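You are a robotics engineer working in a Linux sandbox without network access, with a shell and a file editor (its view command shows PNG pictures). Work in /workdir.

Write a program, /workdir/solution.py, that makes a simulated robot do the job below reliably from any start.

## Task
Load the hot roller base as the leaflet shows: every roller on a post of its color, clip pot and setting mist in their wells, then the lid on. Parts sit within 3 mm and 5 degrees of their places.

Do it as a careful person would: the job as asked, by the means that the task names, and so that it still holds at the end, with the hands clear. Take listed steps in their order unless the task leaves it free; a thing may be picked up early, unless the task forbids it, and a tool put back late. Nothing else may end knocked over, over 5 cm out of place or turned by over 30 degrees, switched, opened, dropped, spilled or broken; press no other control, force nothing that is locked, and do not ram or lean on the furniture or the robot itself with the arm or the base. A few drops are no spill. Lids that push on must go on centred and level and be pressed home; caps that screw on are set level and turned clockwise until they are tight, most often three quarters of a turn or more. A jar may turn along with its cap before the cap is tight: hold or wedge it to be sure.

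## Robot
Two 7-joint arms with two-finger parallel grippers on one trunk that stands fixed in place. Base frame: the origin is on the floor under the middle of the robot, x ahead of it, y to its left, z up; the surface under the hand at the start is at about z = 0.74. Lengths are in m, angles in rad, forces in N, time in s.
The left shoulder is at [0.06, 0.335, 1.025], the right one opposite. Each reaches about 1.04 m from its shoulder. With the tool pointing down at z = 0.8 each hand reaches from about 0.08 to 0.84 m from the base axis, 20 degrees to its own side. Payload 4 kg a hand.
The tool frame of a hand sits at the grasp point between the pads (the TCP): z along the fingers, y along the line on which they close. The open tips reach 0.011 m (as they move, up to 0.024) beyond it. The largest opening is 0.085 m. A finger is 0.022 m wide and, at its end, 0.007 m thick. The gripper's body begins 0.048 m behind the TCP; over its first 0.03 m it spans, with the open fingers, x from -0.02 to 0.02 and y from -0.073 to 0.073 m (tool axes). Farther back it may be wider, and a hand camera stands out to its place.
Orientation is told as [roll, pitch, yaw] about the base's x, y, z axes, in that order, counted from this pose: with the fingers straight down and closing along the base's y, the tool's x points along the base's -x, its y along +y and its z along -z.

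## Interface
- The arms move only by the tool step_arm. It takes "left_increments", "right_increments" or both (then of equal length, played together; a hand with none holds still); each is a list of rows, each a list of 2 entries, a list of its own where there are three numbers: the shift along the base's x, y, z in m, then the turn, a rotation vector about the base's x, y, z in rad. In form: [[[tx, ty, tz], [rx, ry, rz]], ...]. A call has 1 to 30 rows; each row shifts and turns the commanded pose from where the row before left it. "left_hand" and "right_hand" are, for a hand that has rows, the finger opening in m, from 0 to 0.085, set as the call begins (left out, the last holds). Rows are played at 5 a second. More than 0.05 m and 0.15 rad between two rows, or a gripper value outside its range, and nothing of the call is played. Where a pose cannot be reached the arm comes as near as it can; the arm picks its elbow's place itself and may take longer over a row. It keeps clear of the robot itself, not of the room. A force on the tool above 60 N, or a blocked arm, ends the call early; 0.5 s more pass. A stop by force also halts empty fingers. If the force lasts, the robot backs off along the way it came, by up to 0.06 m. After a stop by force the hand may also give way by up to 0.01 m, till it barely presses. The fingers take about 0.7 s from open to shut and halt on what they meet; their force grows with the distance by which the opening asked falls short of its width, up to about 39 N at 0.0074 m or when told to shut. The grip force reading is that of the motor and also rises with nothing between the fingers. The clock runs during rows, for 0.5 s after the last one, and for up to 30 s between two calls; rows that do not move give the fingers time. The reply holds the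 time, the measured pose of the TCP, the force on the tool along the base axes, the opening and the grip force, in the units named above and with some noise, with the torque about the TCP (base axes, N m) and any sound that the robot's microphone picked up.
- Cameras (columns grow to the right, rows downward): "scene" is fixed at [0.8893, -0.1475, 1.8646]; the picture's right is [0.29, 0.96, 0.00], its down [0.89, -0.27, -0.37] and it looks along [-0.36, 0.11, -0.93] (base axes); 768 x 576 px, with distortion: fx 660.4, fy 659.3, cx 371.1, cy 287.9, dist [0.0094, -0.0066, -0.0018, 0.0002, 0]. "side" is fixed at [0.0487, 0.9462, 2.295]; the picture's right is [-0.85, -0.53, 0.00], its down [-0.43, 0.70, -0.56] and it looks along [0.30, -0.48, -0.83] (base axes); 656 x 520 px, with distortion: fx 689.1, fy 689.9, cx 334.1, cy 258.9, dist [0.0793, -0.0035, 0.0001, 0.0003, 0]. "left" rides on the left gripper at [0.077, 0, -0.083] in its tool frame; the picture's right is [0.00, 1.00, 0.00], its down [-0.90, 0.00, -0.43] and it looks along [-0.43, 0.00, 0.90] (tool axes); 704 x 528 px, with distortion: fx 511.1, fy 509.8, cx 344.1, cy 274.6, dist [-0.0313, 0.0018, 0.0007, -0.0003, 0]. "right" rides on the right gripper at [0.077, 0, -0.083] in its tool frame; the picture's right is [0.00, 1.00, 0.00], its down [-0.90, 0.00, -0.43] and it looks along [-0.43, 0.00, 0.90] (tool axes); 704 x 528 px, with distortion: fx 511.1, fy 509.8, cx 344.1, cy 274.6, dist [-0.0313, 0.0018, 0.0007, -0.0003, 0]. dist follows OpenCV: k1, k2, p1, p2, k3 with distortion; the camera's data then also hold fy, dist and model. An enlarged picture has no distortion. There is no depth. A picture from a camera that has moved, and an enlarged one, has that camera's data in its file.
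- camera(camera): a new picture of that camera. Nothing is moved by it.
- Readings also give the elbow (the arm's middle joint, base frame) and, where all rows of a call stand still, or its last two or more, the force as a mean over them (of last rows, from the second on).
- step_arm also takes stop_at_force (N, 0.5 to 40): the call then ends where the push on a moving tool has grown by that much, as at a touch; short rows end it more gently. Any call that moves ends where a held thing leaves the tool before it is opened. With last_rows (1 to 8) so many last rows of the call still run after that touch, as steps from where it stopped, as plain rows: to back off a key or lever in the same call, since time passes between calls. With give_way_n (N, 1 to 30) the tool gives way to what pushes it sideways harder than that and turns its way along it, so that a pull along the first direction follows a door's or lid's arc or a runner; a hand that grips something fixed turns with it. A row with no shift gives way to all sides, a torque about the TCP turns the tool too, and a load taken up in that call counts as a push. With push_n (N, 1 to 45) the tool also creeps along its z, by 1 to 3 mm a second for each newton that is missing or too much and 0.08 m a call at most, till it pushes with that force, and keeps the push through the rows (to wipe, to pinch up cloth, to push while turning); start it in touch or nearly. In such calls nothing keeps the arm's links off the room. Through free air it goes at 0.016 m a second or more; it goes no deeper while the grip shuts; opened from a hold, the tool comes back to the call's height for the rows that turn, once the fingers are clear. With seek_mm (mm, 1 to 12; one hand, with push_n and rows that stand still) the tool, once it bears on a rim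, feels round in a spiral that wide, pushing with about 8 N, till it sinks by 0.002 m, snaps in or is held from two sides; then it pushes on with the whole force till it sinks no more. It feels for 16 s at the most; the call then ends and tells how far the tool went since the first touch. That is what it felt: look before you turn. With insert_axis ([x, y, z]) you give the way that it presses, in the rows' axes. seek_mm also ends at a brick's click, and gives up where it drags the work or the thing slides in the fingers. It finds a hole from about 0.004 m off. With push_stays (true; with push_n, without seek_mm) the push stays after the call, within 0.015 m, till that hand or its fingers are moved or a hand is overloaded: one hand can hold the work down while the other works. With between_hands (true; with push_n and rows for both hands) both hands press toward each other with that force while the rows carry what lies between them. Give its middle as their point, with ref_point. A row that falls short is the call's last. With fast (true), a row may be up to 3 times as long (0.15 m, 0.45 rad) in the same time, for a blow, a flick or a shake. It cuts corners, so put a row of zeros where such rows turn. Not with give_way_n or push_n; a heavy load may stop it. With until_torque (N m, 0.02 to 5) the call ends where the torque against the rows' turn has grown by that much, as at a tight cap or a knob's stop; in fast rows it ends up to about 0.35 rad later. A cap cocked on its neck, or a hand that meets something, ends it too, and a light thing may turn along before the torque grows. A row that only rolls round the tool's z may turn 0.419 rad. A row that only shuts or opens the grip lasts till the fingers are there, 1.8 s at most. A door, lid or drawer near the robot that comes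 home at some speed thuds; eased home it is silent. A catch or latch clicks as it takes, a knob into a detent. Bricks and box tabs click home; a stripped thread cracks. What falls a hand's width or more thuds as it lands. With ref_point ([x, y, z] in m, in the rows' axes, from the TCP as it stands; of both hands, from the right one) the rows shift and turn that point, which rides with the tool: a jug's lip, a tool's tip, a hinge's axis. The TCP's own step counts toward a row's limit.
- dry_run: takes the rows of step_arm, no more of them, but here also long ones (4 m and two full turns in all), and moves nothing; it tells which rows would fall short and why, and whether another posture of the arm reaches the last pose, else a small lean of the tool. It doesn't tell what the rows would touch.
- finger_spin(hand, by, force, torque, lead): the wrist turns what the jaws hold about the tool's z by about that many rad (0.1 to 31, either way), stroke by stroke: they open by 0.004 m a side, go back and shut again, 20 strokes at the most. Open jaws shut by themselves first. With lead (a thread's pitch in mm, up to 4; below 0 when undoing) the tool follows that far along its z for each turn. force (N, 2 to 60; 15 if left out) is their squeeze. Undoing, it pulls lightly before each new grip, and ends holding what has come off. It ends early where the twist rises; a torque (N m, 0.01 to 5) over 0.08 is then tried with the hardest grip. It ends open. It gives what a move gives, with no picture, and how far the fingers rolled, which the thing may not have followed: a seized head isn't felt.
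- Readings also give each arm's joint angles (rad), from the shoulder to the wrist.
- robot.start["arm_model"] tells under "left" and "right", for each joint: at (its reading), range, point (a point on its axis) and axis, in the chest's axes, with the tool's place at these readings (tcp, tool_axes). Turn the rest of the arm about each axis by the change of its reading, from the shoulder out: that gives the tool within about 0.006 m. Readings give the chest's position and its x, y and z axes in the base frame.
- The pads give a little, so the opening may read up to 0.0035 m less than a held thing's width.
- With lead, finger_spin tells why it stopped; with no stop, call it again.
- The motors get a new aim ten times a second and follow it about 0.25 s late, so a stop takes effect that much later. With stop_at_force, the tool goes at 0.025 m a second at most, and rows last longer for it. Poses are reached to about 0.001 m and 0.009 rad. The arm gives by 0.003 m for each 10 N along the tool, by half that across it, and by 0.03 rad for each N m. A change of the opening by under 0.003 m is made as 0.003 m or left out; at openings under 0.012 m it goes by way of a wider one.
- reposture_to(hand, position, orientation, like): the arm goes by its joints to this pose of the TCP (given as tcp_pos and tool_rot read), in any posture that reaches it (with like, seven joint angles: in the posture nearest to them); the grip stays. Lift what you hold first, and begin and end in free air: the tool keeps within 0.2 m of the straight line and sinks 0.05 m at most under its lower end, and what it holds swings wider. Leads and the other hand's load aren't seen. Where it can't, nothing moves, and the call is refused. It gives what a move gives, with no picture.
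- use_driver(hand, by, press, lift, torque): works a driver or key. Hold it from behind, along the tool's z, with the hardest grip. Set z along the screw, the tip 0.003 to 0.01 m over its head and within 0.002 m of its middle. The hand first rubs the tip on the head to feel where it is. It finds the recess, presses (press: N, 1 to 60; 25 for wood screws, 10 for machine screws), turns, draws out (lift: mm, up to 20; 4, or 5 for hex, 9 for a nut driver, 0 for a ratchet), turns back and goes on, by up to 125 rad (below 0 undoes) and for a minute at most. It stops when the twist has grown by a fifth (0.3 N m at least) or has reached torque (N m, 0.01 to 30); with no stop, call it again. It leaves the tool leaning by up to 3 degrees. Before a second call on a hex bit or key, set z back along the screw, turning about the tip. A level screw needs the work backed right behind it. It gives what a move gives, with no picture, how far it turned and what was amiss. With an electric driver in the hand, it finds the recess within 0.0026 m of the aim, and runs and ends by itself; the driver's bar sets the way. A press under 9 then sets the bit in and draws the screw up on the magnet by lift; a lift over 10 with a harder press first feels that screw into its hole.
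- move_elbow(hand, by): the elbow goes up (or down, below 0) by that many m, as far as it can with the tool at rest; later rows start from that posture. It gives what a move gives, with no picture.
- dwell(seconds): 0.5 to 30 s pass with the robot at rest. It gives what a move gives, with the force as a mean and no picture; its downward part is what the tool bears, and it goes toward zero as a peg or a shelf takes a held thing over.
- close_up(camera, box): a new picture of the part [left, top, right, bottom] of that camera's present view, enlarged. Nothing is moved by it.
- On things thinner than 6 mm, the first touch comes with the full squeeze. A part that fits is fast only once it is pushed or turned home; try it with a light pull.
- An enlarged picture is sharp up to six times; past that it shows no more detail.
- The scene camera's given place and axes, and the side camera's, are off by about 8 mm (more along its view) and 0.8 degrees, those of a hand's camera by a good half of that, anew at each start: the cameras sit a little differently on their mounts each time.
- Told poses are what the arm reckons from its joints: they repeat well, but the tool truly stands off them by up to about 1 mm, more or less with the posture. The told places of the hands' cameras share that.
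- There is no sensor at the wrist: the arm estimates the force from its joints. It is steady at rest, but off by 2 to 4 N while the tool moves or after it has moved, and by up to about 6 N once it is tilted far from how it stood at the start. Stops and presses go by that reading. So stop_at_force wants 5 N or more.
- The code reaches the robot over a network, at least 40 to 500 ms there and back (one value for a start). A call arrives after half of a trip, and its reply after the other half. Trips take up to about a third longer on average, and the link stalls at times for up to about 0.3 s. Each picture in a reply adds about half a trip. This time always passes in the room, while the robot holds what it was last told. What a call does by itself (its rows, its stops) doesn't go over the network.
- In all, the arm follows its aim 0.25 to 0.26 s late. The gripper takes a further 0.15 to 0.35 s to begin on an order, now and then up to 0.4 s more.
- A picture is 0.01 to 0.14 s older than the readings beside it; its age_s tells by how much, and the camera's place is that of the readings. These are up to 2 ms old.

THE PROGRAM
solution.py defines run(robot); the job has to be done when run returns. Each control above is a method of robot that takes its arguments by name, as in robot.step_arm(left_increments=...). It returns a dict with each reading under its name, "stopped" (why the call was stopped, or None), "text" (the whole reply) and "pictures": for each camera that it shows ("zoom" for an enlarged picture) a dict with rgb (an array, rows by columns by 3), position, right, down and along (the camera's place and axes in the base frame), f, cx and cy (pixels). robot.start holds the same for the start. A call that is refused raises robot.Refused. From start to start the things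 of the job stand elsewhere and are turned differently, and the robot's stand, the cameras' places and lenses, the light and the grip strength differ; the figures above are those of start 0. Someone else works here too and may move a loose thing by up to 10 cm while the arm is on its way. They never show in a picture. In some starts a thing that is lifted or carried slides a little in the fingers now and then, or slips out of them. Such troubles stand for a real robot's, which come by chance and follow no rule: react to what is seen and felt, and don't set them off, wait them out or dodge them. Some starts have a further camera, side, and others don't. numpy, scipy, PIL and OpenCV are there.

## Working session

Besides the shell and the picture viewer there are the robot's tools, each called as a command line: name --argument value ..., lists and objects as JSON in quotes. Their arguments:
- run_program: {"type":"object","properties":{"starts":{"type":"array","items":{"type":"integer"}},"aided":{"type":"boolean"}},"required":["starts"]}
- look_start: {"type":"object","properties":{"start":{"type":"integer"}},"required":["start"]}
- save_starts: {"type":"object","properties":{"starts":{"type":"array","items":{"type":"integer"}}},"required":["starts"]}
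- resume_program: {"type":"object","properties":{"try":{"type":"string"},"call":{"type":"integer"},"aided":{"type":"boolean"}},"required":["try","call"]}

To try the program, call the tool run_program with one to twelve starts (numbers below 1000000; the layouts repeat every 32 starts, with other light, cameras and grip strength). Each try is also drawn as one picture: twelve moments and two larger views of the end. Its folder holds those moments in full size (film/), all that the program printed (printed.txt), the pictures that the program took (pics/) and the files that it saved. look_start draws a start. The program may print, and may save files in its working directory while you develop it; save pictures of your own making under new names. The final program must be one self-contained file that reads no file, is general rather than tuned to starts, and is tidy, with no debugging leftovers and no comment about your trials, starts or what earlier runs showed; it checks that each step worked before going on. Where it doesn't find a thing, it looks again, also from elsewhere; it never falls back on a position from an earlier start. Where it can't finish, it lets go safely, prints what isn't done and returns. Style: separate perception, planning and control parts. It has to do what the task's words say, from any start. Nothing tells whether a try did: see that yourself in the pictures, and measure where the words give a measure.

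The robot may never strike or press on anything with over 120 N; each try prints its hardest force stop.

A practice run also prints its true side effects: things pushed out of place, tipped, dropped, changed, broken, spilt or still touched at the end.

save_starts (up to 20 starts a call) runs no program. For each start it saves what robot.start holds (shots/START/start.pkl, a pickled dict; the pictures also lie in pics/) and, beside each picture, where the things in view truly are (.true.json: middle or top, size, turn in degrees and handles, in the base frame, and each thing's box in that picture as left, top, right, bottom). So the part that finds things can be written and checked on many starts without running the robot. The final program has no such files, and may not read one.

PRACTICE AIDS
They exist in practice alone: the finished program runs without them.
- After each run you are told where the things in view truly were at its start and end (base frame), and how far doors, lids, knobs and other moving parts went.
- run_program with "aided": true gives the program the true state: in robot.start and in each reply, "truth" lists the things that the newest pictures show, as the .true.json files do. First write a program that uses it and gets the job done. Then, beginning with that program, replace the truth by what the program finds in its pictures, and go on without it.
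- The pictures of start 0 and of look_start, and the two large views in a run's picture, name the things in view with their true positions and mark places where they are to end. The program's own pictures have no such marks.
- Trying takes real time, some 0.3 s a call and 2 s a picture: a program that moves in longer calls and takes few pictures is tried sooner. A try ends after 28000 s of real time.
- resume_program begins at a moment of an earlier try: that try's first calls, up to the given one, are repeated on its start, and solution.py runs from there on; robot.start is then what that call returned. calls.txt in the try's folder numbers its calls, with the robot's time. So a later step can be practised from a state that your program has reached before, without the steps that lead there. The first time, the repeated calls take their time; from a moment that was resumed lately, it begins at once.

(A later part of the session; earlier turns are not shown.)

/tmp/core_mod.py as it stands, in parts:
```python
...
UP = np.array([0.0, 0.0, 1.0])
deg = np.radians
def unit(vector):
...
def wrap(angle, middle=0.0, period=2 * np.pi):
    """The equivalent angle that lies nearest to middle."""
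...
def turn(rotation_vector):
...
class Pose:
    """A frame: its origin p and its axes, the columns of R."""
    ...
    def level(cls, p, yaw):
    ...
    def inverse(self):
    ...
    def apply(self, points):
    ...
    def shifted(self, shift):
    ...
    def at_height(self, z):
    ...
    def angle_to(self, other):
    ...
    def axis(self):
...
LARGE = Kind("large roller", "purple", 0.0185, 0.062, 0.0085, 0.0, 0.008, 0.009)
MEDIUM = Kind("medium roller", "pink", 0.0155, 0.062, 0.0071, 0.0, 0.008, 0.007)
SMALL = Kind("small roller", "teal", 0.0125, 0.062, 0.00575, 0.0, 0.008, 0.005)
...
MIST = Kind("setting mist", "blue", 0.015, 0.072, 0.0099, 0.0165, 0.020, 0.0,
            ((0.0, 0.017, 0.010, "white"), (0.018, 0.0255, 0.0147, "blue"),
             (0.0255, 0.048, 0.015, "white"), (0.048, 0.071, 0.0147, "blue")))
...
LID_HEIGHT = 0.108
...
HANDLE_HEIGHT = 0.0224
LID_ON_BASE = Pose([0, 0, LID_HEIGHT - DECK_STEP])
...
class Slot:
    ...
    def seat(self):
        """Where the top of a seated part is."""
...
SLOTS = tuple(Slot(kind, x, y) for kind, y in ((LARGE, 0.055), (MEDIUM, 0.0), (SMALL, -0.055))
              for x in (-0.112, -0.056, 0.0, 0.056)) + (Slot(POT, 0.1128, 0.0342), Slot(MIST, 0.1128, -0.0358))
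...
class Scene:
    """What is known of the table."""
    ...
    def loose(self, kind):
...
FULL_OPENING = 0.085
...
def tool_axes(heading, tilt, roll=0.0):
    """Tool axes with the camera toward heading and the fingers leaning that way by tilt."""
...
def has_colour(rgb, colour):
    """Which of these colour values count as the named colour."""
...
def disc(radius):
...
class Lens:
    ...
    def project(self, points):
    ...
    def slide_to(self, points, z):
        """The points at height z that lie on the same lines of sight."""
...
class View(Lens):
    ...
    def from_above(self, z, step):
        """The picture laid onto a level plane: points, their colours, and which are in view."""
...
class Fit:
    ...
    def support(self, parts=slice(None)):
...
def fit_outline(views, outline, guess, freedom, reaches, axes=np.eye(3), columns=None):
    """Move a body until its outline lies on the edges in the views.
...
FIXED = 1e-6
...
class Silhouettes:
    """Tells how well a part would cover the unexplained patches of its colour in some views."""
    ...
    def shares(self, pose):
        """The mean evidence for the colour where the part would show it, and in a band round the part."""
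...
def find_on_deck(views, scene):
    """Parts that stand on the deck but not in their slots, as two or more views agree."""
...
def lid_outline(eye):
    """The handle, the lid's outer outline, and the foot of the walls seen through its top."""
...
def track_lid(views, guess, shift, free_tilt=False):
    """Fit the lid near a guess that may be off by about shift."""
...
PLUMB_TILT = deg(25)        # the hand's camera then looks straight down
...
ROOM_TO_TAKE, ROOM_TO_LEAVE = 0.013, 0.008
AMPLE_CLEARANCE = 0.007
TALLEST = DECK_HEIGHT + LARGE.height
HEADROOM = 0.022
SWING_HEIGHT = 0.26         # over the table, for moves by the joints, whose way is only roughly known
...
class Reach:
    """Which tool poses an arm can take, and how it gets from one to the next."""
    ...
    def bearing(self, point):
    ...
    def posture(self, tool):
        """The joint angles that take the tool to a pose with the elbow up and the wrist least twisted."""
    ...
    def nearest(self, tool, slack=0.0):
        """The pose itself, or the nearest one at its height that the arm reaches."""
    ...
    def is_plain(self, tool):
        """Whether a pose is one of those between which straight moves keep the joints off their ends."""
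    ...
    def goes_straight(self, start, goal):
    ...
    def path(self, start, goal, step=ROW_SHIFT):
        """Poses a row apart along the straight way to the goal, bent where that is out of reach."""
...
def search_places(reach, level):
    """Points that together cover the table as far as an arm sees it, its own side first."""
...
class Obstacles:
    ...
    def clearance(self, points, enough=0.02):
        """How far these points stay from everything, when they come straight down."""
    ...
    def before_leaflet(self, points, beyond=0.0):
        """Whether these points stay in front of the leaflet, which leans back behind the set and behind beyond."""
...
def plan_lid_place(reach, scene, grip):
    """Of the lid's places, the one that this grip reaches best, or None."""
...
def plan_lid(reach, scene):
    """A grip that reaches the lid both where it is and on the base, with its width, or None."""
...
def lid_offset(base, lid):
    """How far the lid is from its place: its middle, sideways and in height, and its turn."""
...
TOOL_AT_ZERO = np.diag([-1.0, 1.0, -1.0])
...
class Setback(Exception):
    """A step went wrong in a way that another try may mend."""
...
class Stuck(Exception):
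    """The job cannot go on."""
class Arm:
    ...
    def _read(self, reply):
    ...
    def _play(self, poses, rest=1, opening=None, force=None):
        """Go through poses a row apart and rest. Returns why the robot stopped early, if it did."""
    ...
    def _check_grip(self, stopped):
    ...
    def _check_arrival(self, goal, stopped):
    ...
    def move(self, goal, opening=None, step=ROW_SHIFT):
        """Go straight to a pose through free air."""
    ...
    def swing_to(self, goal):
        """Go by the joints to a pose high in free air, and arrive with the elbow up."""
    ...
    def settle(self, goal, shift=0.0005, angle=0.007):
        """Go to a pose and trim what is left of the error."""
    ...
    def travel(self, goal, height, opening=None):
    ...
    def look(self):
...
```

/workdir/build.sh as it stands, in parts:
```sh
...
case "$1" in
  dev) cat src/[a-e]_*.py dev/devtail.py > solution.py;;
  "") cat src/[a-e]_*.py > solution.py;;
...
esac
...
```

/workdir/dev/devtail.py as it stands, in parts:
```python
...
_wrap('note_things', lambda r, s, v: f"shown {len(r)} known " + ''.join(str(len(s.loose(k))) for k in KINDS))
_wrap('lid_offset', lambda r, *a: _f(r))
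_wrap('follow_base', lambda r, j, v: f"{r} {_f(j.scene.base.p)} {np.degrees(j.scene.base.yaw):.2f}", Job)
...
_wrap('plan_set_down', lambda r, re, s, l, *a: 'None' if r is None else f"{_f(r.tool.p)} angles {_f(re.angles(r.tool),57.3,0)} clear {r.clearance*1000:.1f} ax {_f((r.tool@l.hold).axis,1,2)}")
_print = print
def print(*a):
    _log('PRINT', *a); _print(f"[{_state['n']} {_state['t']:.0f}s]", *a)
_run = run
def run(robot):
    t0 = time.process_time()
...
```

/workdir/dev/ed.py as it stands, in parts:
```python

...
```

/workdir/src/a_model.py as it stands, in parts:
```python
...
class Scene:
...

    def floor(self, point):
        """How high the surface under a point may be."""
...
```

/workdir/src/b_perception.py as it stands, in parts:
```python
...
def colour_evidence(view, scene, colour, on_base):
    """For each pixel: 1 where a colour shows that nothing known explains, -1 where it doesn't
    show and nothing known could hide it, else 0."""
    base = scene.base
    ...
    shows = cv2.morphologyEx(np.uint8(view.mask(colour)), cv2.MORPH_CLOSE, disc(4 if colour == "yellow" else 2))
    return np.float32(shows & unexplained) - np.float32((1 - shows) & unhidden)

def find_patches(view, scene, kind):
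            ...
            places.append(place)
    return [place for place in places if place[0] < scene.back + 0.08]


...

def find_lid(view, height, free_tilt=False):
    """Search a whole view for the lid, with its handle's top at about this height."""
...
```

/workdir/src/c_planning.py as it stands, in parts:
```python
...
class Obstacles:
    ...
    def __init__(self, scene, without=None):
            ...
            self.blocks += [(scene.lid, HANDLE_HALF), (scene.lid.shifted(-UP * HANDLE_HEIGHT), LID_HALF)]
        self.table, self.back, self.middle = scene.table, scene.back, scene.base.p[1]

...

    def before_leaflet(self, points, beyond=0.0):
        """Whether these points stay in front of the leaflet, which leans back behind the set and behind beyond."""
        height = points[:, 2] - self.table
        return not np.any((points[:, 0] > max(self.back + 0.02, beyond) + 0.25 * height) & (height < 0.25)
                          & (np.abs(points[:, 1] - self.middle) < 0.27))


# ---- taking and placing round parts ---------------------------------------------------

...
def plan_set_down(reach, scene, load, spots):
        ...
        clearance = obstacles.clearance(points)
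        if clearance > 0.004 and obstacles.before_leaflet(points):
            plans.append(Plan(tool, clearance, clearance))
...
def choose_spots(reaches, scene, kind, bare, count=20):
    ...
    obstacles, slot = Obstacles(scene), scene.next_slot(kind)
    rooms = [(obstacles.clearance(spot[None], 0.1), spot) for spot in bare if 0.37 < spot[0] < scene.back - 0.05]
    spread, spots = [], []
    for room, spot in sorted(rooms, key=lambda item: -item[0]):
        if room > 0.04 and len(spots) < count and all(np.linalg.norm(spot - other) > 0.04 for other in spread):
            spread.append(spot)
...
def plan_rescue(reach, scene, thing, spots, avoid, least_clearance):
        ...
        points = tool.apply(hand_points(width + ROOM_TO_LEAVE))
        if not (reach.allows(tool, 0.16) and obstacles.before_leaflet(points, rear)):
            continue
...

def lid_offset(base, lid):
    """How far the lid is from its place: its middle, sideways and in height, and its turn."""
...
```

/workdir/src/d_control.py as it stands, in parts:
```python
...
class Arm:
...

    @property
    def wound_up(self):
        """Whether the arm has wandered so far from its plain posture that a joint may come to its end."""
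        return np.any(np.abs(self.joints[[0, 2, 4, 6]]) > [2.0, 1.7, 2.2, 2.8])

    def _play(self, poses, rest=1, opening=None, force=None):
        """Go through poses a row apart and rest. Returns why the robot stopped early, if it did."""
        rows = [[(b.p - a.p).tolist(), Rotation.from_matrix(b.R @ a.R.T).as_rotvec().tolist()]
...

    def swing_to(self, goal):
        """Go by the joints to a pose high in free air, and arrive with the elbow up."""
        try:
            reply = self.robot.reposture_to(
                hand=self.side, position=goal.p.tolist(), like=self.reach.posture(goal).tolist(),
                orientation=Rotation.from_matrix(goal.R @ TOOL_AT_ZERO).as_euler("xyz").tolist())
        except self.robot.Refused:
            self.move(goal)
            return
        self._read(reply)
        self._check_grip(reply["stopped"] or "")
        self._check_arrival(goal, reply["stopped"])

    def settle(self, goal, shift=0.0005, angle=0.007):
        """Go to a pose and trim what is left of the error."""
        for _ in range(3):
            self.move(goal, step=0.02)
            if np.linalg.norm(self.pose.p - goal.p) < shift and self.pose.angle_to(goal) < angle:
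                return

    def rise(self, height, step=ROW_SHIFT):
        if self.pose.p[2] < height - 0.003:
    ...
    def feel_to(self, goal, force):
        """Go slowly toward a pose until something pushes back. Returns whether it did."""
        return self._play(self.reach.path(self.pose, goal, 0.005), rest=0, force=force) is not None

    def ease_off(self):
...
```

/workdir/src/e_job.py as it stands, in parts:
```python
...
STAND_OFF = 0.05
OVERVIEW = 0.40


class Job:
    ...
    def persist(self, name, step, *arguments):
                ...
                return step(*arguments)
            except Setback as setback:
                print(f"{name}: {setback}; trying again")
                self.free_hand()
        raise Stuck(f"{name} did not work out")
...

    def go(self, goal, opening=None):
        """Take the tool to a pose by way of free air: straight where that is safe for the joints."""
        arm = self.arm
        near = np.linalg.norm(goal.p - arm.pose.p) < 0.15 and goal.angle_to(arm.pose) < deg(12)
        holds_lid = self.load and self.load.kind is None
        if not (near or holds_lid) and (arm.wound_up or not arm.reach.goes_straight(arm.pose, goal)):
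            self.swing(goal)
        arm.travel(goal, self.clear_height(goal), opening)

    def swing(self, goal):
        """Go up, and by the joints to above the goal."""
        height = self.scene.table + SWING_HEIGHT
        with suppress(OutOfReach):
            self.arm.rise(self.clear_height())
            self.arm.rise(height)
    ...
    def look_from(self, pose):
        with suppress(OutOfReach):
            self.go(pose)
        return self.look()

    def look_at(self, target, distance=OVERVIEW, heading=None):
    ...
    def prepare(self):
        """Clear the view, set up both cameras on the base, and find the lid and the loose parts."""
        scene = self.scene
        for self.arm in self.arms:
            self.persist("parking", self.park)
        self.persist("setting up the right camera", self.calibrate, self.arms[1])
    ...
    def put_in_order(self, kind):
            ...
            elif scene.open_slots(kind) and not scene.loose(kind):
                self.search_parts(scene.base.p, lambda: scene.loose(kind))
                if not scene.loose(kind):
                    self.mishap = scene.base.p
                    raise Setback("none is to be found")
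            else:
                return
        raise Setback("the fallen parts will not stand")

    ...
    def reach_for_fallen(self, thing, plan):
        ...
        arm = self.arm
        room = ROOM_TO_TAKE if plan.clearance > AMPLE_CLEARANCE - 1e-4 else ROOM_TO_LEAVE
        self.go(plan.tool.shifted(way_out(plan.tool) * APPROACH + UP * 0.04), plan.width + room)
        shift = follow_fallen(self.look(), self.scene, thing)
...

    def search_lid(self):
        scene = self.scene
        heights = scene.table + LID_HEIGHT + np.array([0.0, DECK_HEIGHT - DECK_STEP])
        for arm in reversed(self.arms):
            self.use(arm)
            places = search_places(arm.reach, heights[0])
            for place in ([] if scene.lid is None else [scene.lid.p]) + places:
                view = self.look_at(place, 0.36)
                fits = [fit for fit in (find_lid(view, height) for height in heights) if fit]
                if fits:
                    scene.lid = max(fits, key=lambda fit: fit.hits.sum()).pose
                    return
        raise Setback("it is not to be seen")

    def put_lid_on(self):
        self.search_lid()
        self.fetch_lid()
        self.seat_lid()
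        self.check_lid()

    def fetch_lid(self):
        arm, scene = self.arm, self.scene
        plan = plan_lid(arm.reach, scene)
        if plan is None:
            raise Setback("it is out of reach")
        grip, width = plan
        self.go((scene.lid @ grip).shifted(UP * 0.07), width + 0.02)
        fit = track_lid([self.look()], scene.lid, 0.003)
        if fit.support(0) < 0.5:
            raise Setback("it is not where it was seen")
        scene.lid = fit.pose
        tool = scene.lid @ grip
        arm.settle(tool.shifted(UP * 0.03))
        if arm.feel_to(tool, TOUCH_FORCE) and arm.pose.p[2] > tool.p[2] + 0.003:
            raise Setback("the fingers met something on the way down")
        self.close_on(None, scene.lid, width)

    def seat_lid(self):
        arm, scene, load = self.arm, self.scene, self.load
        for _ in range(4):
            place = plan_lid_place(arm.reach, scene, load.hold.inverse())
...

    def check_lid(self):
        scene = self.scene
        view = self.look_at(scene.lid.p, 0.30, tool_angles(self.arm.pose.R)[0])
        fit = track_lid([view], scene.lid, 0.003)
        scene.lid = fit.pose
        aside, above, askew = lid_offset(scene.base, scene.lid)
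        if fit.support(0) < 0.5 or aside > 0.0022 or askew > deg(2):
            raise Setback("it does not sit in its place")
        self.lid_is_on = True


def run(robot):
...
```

View /workdir/dev/t.png

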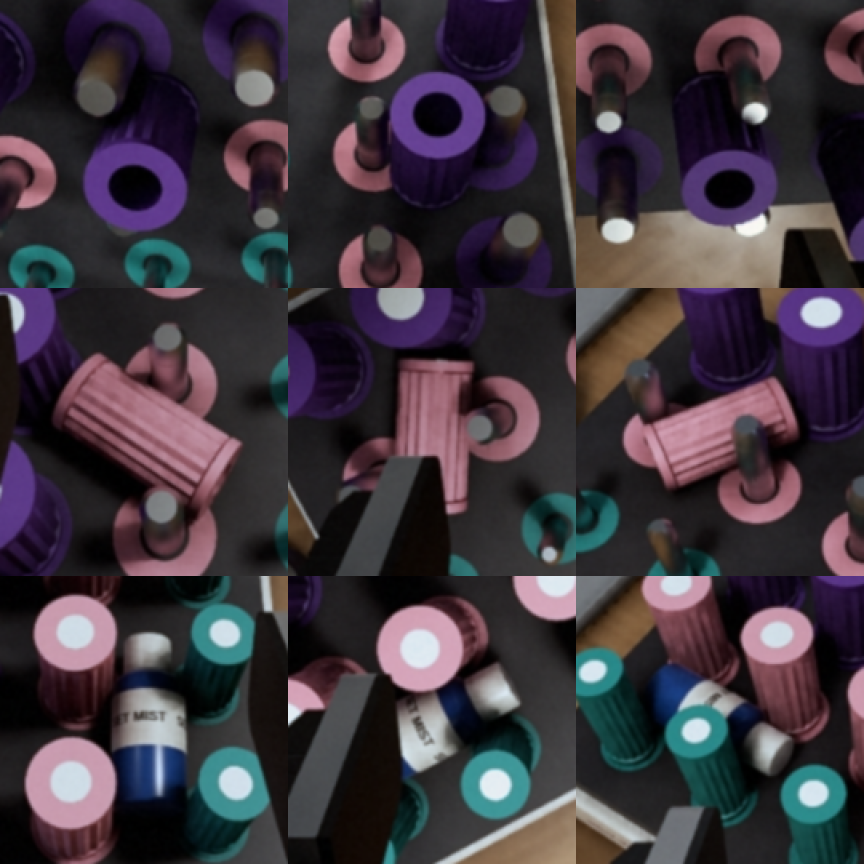

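```bash
cd /workdir; cat > /tmp/e6.py <<'EOF'
import sys; sys.path.insert(0,'dev')
from ed import *
sub(B,'''    return np.float32(shows & unexplained) - np.float32((1 - shows) & unhidden)''','''    lit = np.clip(view.rgb.max(-1) / 25 - 0.4, 0.15, 1)
    return np.float32(shows & unexplained) - np.float32((1 - shows) & unhidden) * lit''')
sub(B,'''    """For each pixel: 1 where a colour shows that nothing known explains, -1 where it doesn't
    show and nothing known could hide it, else 0."""''','''    """For each pixel: 1 where a colour shows that nothing known explains, -1 where it doesn't
    show and neither shade nor anything known could hide it, else 0."""''')
sub(B,'''    return [place for place in places if place[0] < scene.back + 0.08]
''','''    return [place for place in places if scene.before_leaflet(place[None], scene.back + 0.08)]
''')
sub(A,'''    def floor(self, point):''','''    def before_leaflet(self, points, beyond=0.0):
        """Whether these points stay in front of the leaflet, which leans back behind the set and behind beyond."""
        height = points[:, 2] - self.table
        return not np.any((points[:, 0] > max(self.back + 0.02, beyond) + 0.25 * height) & (height < 0.25)
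                          & (np.abs(points[:, 1] - self.base.p[1]) < 0.27))

    def floor(self, point):''')
between(C,'''    def before_leaflet(''','''# ---- taking and placing round parts''','\n')
sub(C,'self.table, self.back, self.middle = scene.table, scene.back, scene.base.p[1]','self.table = scene.table')
sub(C,'obstacles.before_leaflet(points):','scene.before_leaflet(points):')
sub(C,'obstacles.before_leaflet(points, rear)','scene.before_leaflet(points, rear)')
sub(C,'''    rooms = [(obstacles.clearance(spot[None], 0.1), spot) for spot in bare if 0.37 < spot[0] < scene.back - 0.05]
    spread, spots = [], []
    for room, spot in sorted(rooms, key=lambda item: -item[0]):''','''    rooms = [(obstacles.clearance(spot[None], 0.1), spot) for spot in bare
             if 0.39 < spot[0] < scene.back - 0.05 and abs(spot[1]) < 0.52]
    spread, spots = [], []
    for room, spot in sorted(rooms, key=lambda item: -item[0]):''')
between(D,'''    @property
    def wound_up(''','''    def _play(''','''    @property
    def wound_up(self):
        """Whether the arm has wandered so far from its best posture that a joint may come to its end."""
        return (abs(self.joints[2]) > 1.5
                or self.reach.is_plain(self.pose) and (abs(self.joints[4]) > 2.2 or abs(self.joints[6]) > 2.8))

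''')
between(D,'''    def swing_to(self, goal):''','''    def settle(''','''    def swing_to(self, goal):
        """Go by the joints to a pose high in free air, if need be by way of a plain one, and arrive with the elbow up."""
        middle = (self.pose.p + goal.p) / 2
        plain = self.reach.nearest(Pose(middle, tool_axes(self.reach.bearing(middle), PLUMB_TILT)))
        if not (self._reposture(goal) or self._reposture(plain) and self._reposture(goal)):
            self.move(goal)

    def _reposture(self, goal):
        """Returns whether the robot found a way."""
        try:
            reply = self.robot.reposture_to(
                hand=self.side, position=goal.p.tolist(), like=self.reach.posture(goal).tolist(),
                orientation=Rotation.from_matrix(goal.R @ TOOL_AT_ZERO).as_euler("xyz").tolist())
        except self.robot.Refused:
            return False
        self._read(reply)
        self._check_grip(reply["stopped"] or "")
        self._check_arrival(goal, reply["stopped"])
        return True

''')
sub(D,'''        return self._play(self.reach.path(self.pose, goal, 0.005), rest=0, force=force) is not None
''','''        touched = self._play(self.reach.path(self.pose, goal, 0.005), rest=0, force=force) is not None
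        if not touched:
            self._check_arrival(goal, None)
        return touched
''')
between(E,'''    def go(self, goal, opening=None):''','''    def swing(self''','''    def go(self, goal, opening=None):
        """Take the tool to a pose by way of free air: straight where that is safe for the joints."""
        arm = self.arm
        near = np.linalg.norm(goal.p - arm.pose.p) < 0.15 and goal.angle_to(arm.pose) < deg(12)
        holds_lid = self.load and self.load.kind is None
        if holds_lid or not arm.wound_up and (near or arm.reach.goes_straight(arm.pose, goal)):
            with suppress(OutOfReach):
                arm.travel(goal, self.clear_height(goal), opening)
                if not arm.wound_up or holds_lid or goal.p[2] > self.scene.table + SWING_HEIGHT:
                    return
        self.swing(goal)
        arm.travel(goal, self.clear_height(goal), opening)

''')
sub(E,'''            self.go(pose)
        return self.look()
''','''            self.go(pose, None if self.load else FULL_OPENING)
        return self.look()
''')
sub(E,'''        room = ROOM_TO_TAKE if plan.clearance > AMPLE_CLEARANCE - 1e-4 else ROOM_TO_LEAVE
''','''        room = np.clip(ROOM_TO_LEAVE + 2 * (plan.clearance - 0.001), 0.004, ROOM_TO_TAKE)
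''')
sub(E,'''                self.search_parts(scene.base.p, lambda: scene.loose(kind))
                if not scene.loose(kind):
                    self.mishap = scene.base.p
                    raise Setback("none is to be found")
''','''                self.search_parts(scene.base.p, lambda: scene.loose(kind))
                if not scene.loose(kind):
                    searches += 1
                    if searches == 3:
                        raise Stuck(f"a {kind.name} is not to be found")
                    self.mishap = scene.base.p
''')
sub(E,'''        scene = self.scene
        for _ in range(10):
''','''        scene, searches = self.scene, 0
        for _ in range(16):
''')
sub('dev/devtail.py','''_print = print
''','''_locate = locate_part
def locate_part(views, scene, kind, place):
    import json
    pose = lambda p: None if p is None else [p.p.tolist(), p.R.tolist()]
    with open('locate.jsonl', 'a') as f:
        f.write(json.dumps(dict(n=_state['n'], kind=kind.name, place=place.tolist(), base=pose(scene.base), lid=pose(scene.lid), back=float(scene.back),
                                filled=[SLOTS.index(s) for s in scene.filled], things=[(t.kind.name, pose(t.pose)) for t in scene.things],
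                                eyes=[v.pose.p.tolist() for v in views])) + '\\n')
    return _locate(views, scene, kind, place)
_print = print
''')
EOF
python3 /tmp/e6.py; ./build.sh dev; cat > dev/b4.py <<'EOF'
from lib import *
def scene_at(run,n):
    sc=Scene()
    for l in open(f'/workdir/runs/{run}/log.txt'):
        m=re.match(r'\[\s*(\d+)',l)
        if not m: continue
        if int(m[1])>n: break
        if 'follow_base True' in l: sc.base=Pose.level(nums(l)/1000,deg(float(l.split()[-1])))
        m=re.search(r'slot_is_filled (\d+) True',l)
        if m: sc.filled.add(SLOTS[int(m[1])])
    return sc
for run,n,k,pl in (('015_start43',153,LARGE,(.562,.121,.805)),('015_start41',334,MEDIUM,(.64,.104,.802)),('015_start41',821,MIST,(.599,.123,.801)),('013_start38',385,SMALL,(.705,-.027,.799))):
    P=parse(run); V=[vw(P[i]) for i in [i for i in P if i<=n][-3:]]; sc=scene_at(run,n)
    t=locate_part(V,sc,k,np.array(pl)); print(run,n,None if t is None else (t.middle.round(4),t.pose.axis.round(2),np.round(Silhouettes(V,sc,k,np.array(pl)).shares(t.pose),2)),[(x.kind.name,x.pose.p.round(3)) for x in find_on_deck(V,sc)])
EOF
cd dev; python3 b4.py
```

```text
2409 lines
015_start43 153 (array([0.5671, 0.1139, 0.8184]), array([ 0.01, -0.02, -1.  ]), array([0.98, 0.  ])) []
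015_start41 334 (array([0.6391, 0.1028, 0.8027]), array([-0.87,  0.5 ,  0.02]), array([0.99, 0.03])) []
015_start41 821 (array([0.5985, 0.1009, 0.8017]), array([-0.03, -1.  ,  0.  ]), array([0.79, 0.  ])) []
013_start38 385 None [('small roller', array([ 0.703, -0.032,  0.848]))]
```

```bash
cd /workdir; cat > /tmp/e7.py <<'EOF'
import sys; sys.path.insert(0,'dev')
from ed import *
between(B,'def find_lid(view',None,'''def handle_outline(eye):
    return lid_outline(eye)[:1]


def find_handles(view, height):
    """Level poses of what could be the lid's handle in a view, were its top at this height."""
    step = 0.001
    points, rgb, free = view.from_above(height, step)
    mask = cv2.morphologyEx(np.uint8(has_colour(rgb, "purple") & free), cv2.MORPH_OPEN, np.ones((7, 7)))
    # A handle is too narrow to hold the disc that fits into a purple roller or its ring.
    wide = cv2.morphologyEx(mask, cv2.MORPH_OPEN, disc(16))
    boxes = map(cv2.minAreaRect, cv2.findContours(mask - wide, cv2.RETR_EXTERNAL, cv2.CHAIN_APPROX_NONE)[0])
    return [Pose.level(points[0, 0] + step * np.array([*centre, 0]), deg(angle + 90 * (size[1] > size[0])))
            for centre, size, angle in boxes if 0.045 < max(size) * step < 0.085 and 0.009 < min(size) * step < 0.033]


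def find_lid(view, height):
    """Search a whole view for the lid, standing level with its handle's top at about this height."""
    fits = []
    for guess in find_handles(view, height):
        handle = fit_outline([view], handle_outline, guess, [0.005, 0.005, FIXED, FIXED, FIXED, 0.1], [0.007, 0.004, 0.002])
        fits.append(track_lid([view], handle.pose, 0.003))
    return max((fit for fit in fits if fit.support(0) > 0.6 and fit.support(slice(1, None)) > 0.7),
               key=lambda fit: fit.hits.sum(), default=None)


def locate_lid(views, sighting, guess):
    """The lid however it leans, from several views and the one in which its handle was sighted; or None."""
    reaches = [0.012, 0.007, 0.004, 0.002]
    handle = max((fit_outline(views, handle_outline, Pose(sighting.slide_to(guess.p, guess.p[2] + rise), guess.R),
                              [0.008, 0.008, 0.008, 0.1, 0.2, 0.15], reaches, guess.R)
                  for rise in np.arange(-0.04, 0.06, 0.012)), key=lambda fit: fit.hits.sum()).pose
    middle, along = handle.apply(-UP * HANDLE_HEIGHT / 2), handle.R[:, 0]
    level = np.c_[along, unit(np.cross(UP, along)), np.cross(along, unit(np.cross(UP, along)))]
    rolled = [Pose(middle, turn(along * roll) @ level) @ Pose(UP * HANDLE_HEIGHT / 2) for roll in deg(np.arange(-40, 41, 8))]
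    fit = max((fit_outline(views, lid_outline, pose, [0.003] * 3 + [0.08] * 3, reaches) for pose in rolled),
              key=lambda fit: fit.hits.sum())
    return fit if fit.support(0) > 0.45 and fit.support(slice(1, None)) > 0.3 else None
''')
between(E,'''    def search_lid(self):''','''    def seat_lid(self):''','''    def search_lid(self):
        """Find the lid: level on the table, or however it has come to rest."""
        scene = self.scene
        height = scene.table + LID_HEIGHT
        for arm in self.both_arms():
            self.use(arm)
            for place in ([] if scene.lid is None else [scene.lid.p]) + search_places(arm.reach, height):
                view = self.look_at(place, 0.36)
                fit = find_lid(view, height)
                for guess in [] if fit else find_handles(view, height + 0.03)[:2]:
                    views = self.look_round(guess.p - UP * 0.03, 0.35)
                    fit = views and locate_lid(views, view, guess)
                    if fit:
                        break
                if fit:
                    scene.lid = fit.pose
                    return
        raise Setback("it is not to be seen")

    def put_lid_on(self):
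        scene = self.scene
        self.use(min(self.arms, key=lambda arm: 0 if scene.lid is None else np.linalg.norm(scene.lid.p - arm.reach.shoulder)))
        self.search_lid()
        if not lid_is_home(scene.base, scene.lid):
            self.fetch_lid()
            self.seat_lid()
        self.check_lid()

    def fetch_lid(self):
        scene = self.scene
        plans = ((arm, plan_lid(arm.reach, scene)) for arm in self.both_arms())
        arm, plan = next((item for item in plans if item[1]), (None, None))
        if plan is None:
            raise Setback("it is out of reach")
        self.use(arm)
        grip, width = plan
        self.go((scene.lid @ grip).shifted(UP * 0.07), width + 0.02)
        fit = track_lid([self.look()], scene.lid, 0.003)
        if fit.support(0) < 0.5:
            raise Setback("it is not where it was seen")
        scene.lid = fit.pose
        tool = scene.lid @ grip
        arm.settle(tool.shifted(scene.lid.axis * 0.03))
        if arm.feel_to(tool, TOUCH_FORCE) and arm.pose.p[2] > tool.p[2] + 0.006:
            raise Setback("the fingers met something on the way down")
        self.close_on(None, scene.lid, width)

''')
between(E,'''    def check_lid(self):''','''def run(robot):''','''    def check_lid(self):
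        scene = self.scene
        fit = track_lid(self.look_round(scene.lid.p - UP * 0.04, 0.35) or [self.look_at(scene.lid.p, 0.30)],
                        scene.lid, 0.003, free_tilt=True)
        scene.lid = fit.pose
        if fit.support(0) < 0.5 or not lid_is_home(scene.base, scene.lid):
            raise Setback("it does not sit in its place")
        self.lid_is_on = True


''')
between(C,'def lid_offset(',None,'''def lid_is_home(base, lid):
    local = (base @ LID_ON_BASE).inverse() @ lid
    return (np.linalg.norm(local.p[:2]) < 0.0027 and local.p[2] < 0.003
            and abs(wrap(local.yaw, 0, np.pi)) < deg(2) and local.lean < deg(1.5))
''')
sub('dev/devtail.py',"_wrap('lid_offset', lambda r, *a: _f(r))","_wrap('lid_is_home', lambda r, b, l: f\"{r} {_f(((b @ LID_ON_BASE).inverse() @ l).p)} yaw {np.degrees(wrap(l.yaw-b.yaw,0,np.pi)):.2f} lean {np.degrees(l.lean):.2f}\")\n_wrap('locate_lid', lambda r, *a: 'None' if r is None else _fit(r) + f' centre {_f(r.pose.apply(-UP*0.054))} tilt {np.degrees(r.pose.lean):.0f}')")
EOF
python3 /tmp/e7.py
cat > dev/mklid.py <<'EOF'
import sys,json
st=json.load(open(f'/workdir/runs/{sys.argv[1]}/state.json'))
open('/workdir/dev/lidhook.py','w').write(f'''
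ST={st!r}
def _run(robot):
    job = Job(robot); sc = job.scene
    for a, m, g in zip(job.arms, ST['mounts'], ST['gains']): a.mount, a.gains = np.array(m), np.float32(g)
    job.arm = job.arms[ST['arm'] == 'right']; sc.base = Pose(*ST['base']); sc.lid = Pose(*ST['lid']); sc.back = ST['back']; sc.filled = set(SLOTS)
    rng = np.random.default_rng({sys.argv[2]}); home = sc.lid; seat = Job.seat_lid; left = [{sys.argv[3]}]
    def drop(job):
        if left:
            u = left.pop(0); arm = job.arm; hold = job.load.hold
            place = plan_lid_place(arm.reach, sc, hold.inverse()); yaw0 = wrap(home.yaw, place.yaw, np.pi)
            lid = Pose.level(home.p + u * (place.p - home.p) + rng.normal(size=3) * 0.005, yaw0 + u * (place.yaw - yaw0)).at_height(sc.table + TALLEST + HEADROOM + LID_HEIGHT)
            job.go(lid @ hold.inverse()); arm.release(arm.gripped + 0.006); _log('DROP lid', u, _f(lid.p))
            raise Setback('DROPPED')
        seat(job)
    Job.seat_lid = drop
    global TRIES; TRIES = 20
    try: job.persist('lid', job.put_lid_on)
    except Stuck as e: print(e)
    job.free_hand(); job.park(); print(job.left_to_do())
''')
print(st['n'])
EOF
python3 dev/mklid.py 015_start32 1 0.3,0.5,0.7,0.85,0.95; ./build.sh lid; sed -n 715,760p runs/015_start32/log.txt | head -0; dev/lg.sh 015_start32 725 760 | grep -E "track_lid|lid_off" | cut -c1-130
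```

```text
721
2458 lines
[726 1250.0] track_lid (608.3 -381.3 847.7) yaw 94.11 ax (-0.0 0.0) hits 266/278 first 100/112
[750 1283.4] track_lid (517.4 -37.3 881.5) yaw 147.51 ax (0.0 0.0) hits 241/360 first 112/112
[750 1283.4] lid_offset (0.2 -0.6 0.0)
```

resume_program --try "015_start32" --call 721 --aided true

```text
start 32: the program ran to its end; ended at 1515 s after 154 calls; force stops 0; side effects: none; picture: runs/016_start32/film.png
truly, at the start (base frame, m): hot roller base middle [0.518, -0.037, 0.787], turned -32.0 degrees; large hot roller middle [0.587, 0.286, 0.775], turned -90.0 degrees; large hot roller middle [0.527, 0.409, 0.775], turned -153.0 degrees; large hot roller middle [0.566, 0.164, 0.771], turned -171.0 degrees; large hot roller middle [0.587, 0.402, 0.775], turned -90.0 degrees; medium hot roller middle [0.647, 0.344, 0.775], turned -90.0 degrees; medium hot roller middle [0.45, 0.213, 0.771], turned 92.0 degrees; medium hot roller middle [0.455, 0.328, 0.771], turned 1.0 degrees; medium hot roller middle [0.587, 0.228, 0.775], turned -90.0 degrees; small hot roller middle [0.57, 0.335, 0.775], turned -34.0 degrees; small hot roller middle [0.647, 0.402, 0.775], turned -90.0 degrees; small hot roller middle [0.435, 0.431, 0.771], turned -164.0 degrees; small hot roller middle [0.683, 0.161, 0.771], turned 33.0 degrees; clip pot middle [0.71, 0.411, 0.768], turned -19.0 degrees; setting mist middle [0.738, 0.208, 0.78], turned 26.0 degrees; roller set lid middle [0.608, -0.381, 0.794], turned -86.0 degrees
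truly, at the end (base frame, m): hot roller base middle [0.518, -0.037, 0.787], turned -32.0 degrees; large hot roller middle [0.453, 0.069, 0.817], turned -79.0 degrees; large hot roller middle [0.547, 0.009, 0.817], turned 134.0 degrees; large hot roller middle [0.453, -0.265, 0.759], turned 52.0 degrees; large hot roller middle [0.594, -0.021, 0.817], turned -117.0 degrees; medium hot roller middle [0.533, -0.065, 0.817], turned 120.0 degrees; medium hot roller middle [0.471, -0.007, 0.817], turned 11.0 degrees; medium hot roller middle [0.518, -0.037, 0.817], turned -111.0 degrees; medium hot roller middle [0.566, -0.067, 0.817], turned -47.0 degrees; small hot roller middle [0.442, -0.054, 0.817], turned -117.0 degrees; small hot roller middle [0.536, -0.113, 0.817], turned -174.0 degrees; small hot roller middle [0.489, -0.083, 0.817], turned 118.0 degrees; small hot roller middle [0.607, 0.031, 0.752], turned 58.0 degrees; clip pot middle [0.707, 0.248, 0.768], turned -30.0 degrees; setting mist middle [0.642, 0.088, 0.755], turned -59.0 degrees; roller set lid middle [0.518, -0.037, 0.828], turned -32.0 degrees
[13 1244s] lid: DROPPED; trying again
[35 1291s] lid: DROPPED; trying again
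[59 1339s] lid: DROPPED; trying again
[83 1387s] lid: DROPPED; trying again
[107 1432s] lid: DROPPED; trying again
[154 1515s] []
calls 154 sim 1515 cpu 12
```

```bash
cd /workdir; dev/lg.sh 016_start32 0 200 170 | grep -E "DROP|TRUTH roller set|TRUTH.*base|locate_lid|find_lid|is_home|PRINT|REFUSED|short" | sed -E 's/^\[ ?([0-9]+) [0-9.]+\]/\1/' | cut -c1-160 | head -60; dev/lg.sh 016_start32 0 3 | grep TRUTH | head -5
```

```text
3 find_lid (608.9 -381.6 847.6) yaw 94.09 ax (-0.0 -0.0) hits 417/436 first 112/112
3 lid_is_home False (261.8 -240.6 -34.5) yaw -53.52 lean 0.00
13 DROP lid 0.3 (583.0 -274.5 978.1)
13 PRINT lid: DROPPED; trying again
16 TRUTH roller set lid [0.614, -0.238, 0.819] yaw -77.0 tilt 9
16 find_lid None
25 locate_lid (617.1 -247.1 871.9) yaw 102.54 ax (2.4 -8.8) hits 1018/1195 first 330/336 centre (614.8 -238.9 818.6) tilt 9
25 lid_is_home False (196.7 -122.7 -10.2) yaw -45.07 lean 9.14
35 DROP lid 0.5 (556.3 -205.4 978.1)
35 PRINT lid: DROPPED; trying again
38 TRUTH roller set lid [0.573, -0.164, 0.827] yaw -38.0 tilt 12
38 find_lid None
47 locate_lid (572.6 -176.5 880.4) yaw 141.93 ax (-1.0 -12.1) hits 811/1158 first 291/336 centre (573.6 -165.1 827.6) tilt 12
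47 lid_is_home False (121.4 -86.8 -1.7) yaw -5.68 lean 12.23
59 DROP lid 0.7 (541.7 -138.3 978.1)
59 PRINT lid: DROPPED; trying again
62 TRUTH roller set lid [0.542, -0.138, 0.828] yaw -34.0 tilt 14
62 find_lid None
71 locate_lid (541.1 -151.2 881.6) yaw 146.16 ax (-1.8 -13.6) hits 791/1161 first 287/336 centre (542.7 -138.3 829.1) tilt 14
71 lid_is_home False (81.1 -82.4 -0.5) yaw -1.45 lean 13.86
83 DROP lid 0.85 (532.0 -89.5 978.1)
83 PRINT lid: DROPPED; trying again
86 TRUTH roller set lid [0.485, -0.113, 0.838] yaw -21.0 tilt 37
86 find_lid None
95 locate_lid (473.6 -143.8 880.7) yaw 159.00 ax (-12.6 -32.3) hits 633/1132 first 225/336 centre (485.4 -113.3 837.7) tilt 37
95 lid_is_home False (20.2 -112.3 -1.4) yaw 11.39 lean 37.26
107 DROP lid 0.95 (517.6 -56.1 978.1)
107 PRINT lid: DROPPED; trying again
110 TRUTH roller set lid [0.536, -0.056, 0.837] yaw -30.0 tilt 4
110 find_lid None
119 locate_lid (536.6 -60.0 892.7) yaw 150.07 ax (0.7 -3.7) hits 801/1084 first 333/336 centre (536.0 -56.6 838.8) tilt 4
119 lid_is_home False (28.5 -7.8 10.6) yaw 2.47 lean 3.71
131 TRUTH roller set lid [0.516, -0.038, 0.923] yaw -32.0 tilt 0
136 TRUTH roller set lid [0.518, -0.037, 0.873] yaw -32.0 tilt 0
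147 TRUTH roller set lid [0.518, -0.037, 0.828] yaw -32.0 tilt 0
153 lid_is_home True (0.3 0.3 1.0) yaw 0.04 lean 0.07
154 PRINT []
```

```bash
cd /workdir; for r in runs/012_* runs/013_* runs/015_*; do grep -m1 -E "find_lid \(" $r/log.txt | sed -E 's/.*hits //' ; done | tr '\n' ';'; cat > dev/l1.py <<'EOF'
from r1 import *
import copy
R=[Reach(np.array([0.06,s*0.335,1.025])) for s in (1,-1)]
rng=np.random.default_rng(0); bad=0; n=0; left=0
for s in range(16):
    for i in range(12):
        sc=scene_of(s); sc.things=[]; a=rng.uniform(0,7); d=np.array([np.cos(a),np.sin(a),0])*(0.1 if i else 0)
        if i%2: sc.base=sc.base.shifted(d)
        else: sc.lid=sc.lid.shifted(d)
        ok=[plan_lid(r,sc) is not None for r in R]; n+=1; left+=ok[0] and not ok[1]
        if not any(ok): print(s,i,sc.base.p.round(2),sc.lid.p.round(2))
print(n,left)
EOF
cd dev; python3 l1.py
```

```text
420/433 first 108/112;379/383 first 108/112;128/224 first 41/95;349/354 first 107/112;404/436 first 80/112;398/398 first 112/112;367/372 first 108/112;372/417 first 70/112;265/267 first 112/112;422/422 first 112/112;403/436 first 103/112;387/436 first 63/112;398/406 first 104/112;376/378 first 112/112;420/423 first 111/112;392/403 first 108/112;402/436 first 101/112;400/405 first 107/112;419/421 first 111/112;396/403 first 111/112;192 3
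```

```bash
cd /workdir; dev/lg.sh 016_start32 14 111 170 | grep -B1 "find_lid None" | grep track_lid | sed -E 's/.*hits //'; cat > dev/b5.py <<'EOF'
from r1 import *
ims=[]
for run in sorted(glob.glob('/workdir/runs/01[235]_*')):
    run=os.path.basename(run); P=parse(run)
    for n,c in P.items():
        L=[l for l in c['lines'] if l.startswith('track_lid') and 'first' in l]
        if not L: continue
        a,b=map(int,L[0].split()[-1].split('/'))
        if a/max(b,1)<0.72:
            v=vw(c); p=nums(L[0])/1000; u=v.project(p).astype(int); h=80; im=cv2.copyMakeBorder(np.clip(v.rgb[:,:,::-1],0,255).astype(np.uint8),h,h,h,h,0)
            if not(0<u[0]<704 and 0<u[1]<528): continue
            im=im[u[1]:u[1]+2*h,u[0]:u[0]+2*h].copy(); cv2.putText(im,f"{run[1:3]}s{run.split('start')[1]}:{n} {a}/{b}",(2,12),0,0.45,(0,255,255)); ims.append(im)
print(len(ims)); sheet(ims[:24],8,s=1.1)
EOF
cd dev; python3 b5.py
```

```text
77/264 first 55/112
65/298 first 53/112
76/319 first 54/112
74/331 first 51/112
85/371 first 55/112
5
```

View /workdir/dev/t.png

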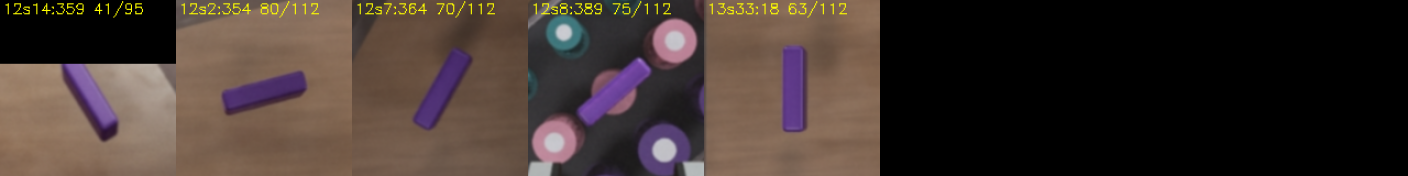

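```bash
cd /workdir; cat > /tmp/e8.py <<'EOF'
import sys; sys.path.insert(0,'dev')
from ed import *
sub(B,'if fit.support(0) > 0.6 and fit.support(slice(1, None)) > 0.7),','if fit.support(0) > 0.3 and fit.support(slice(1, None)) > 0.6),')
sub(E,'''            except Setback as setback:
                print(f"{name}: {setback}; trying again")
''','''            except (Setback, *FIT_FAILURES) as setback:
                print(f"{name}: {setback}; trying again")
''')
sub(E,'''OVERVIEW = 0.40
''','''OVERVIEW = 0.40
FIT_FAILURES = (ValueError, IndexError, cv2.error)     # what a fit or a plan raises when it has nothing to go on
''')
sub('dev/devtail.py','''    _log('PRINT', *a);''','''    if sys.exc_info()[0] in FIT_FAILURES + (np.linalg.LinAlgError,): _log(traceback.format_exc())
    _log('PRINT', *a);''')
EOF
python3 /tmp/e8.py; ./build.sh dev; cp -r src /tmp/src_017
```

```text
2440 lines
```

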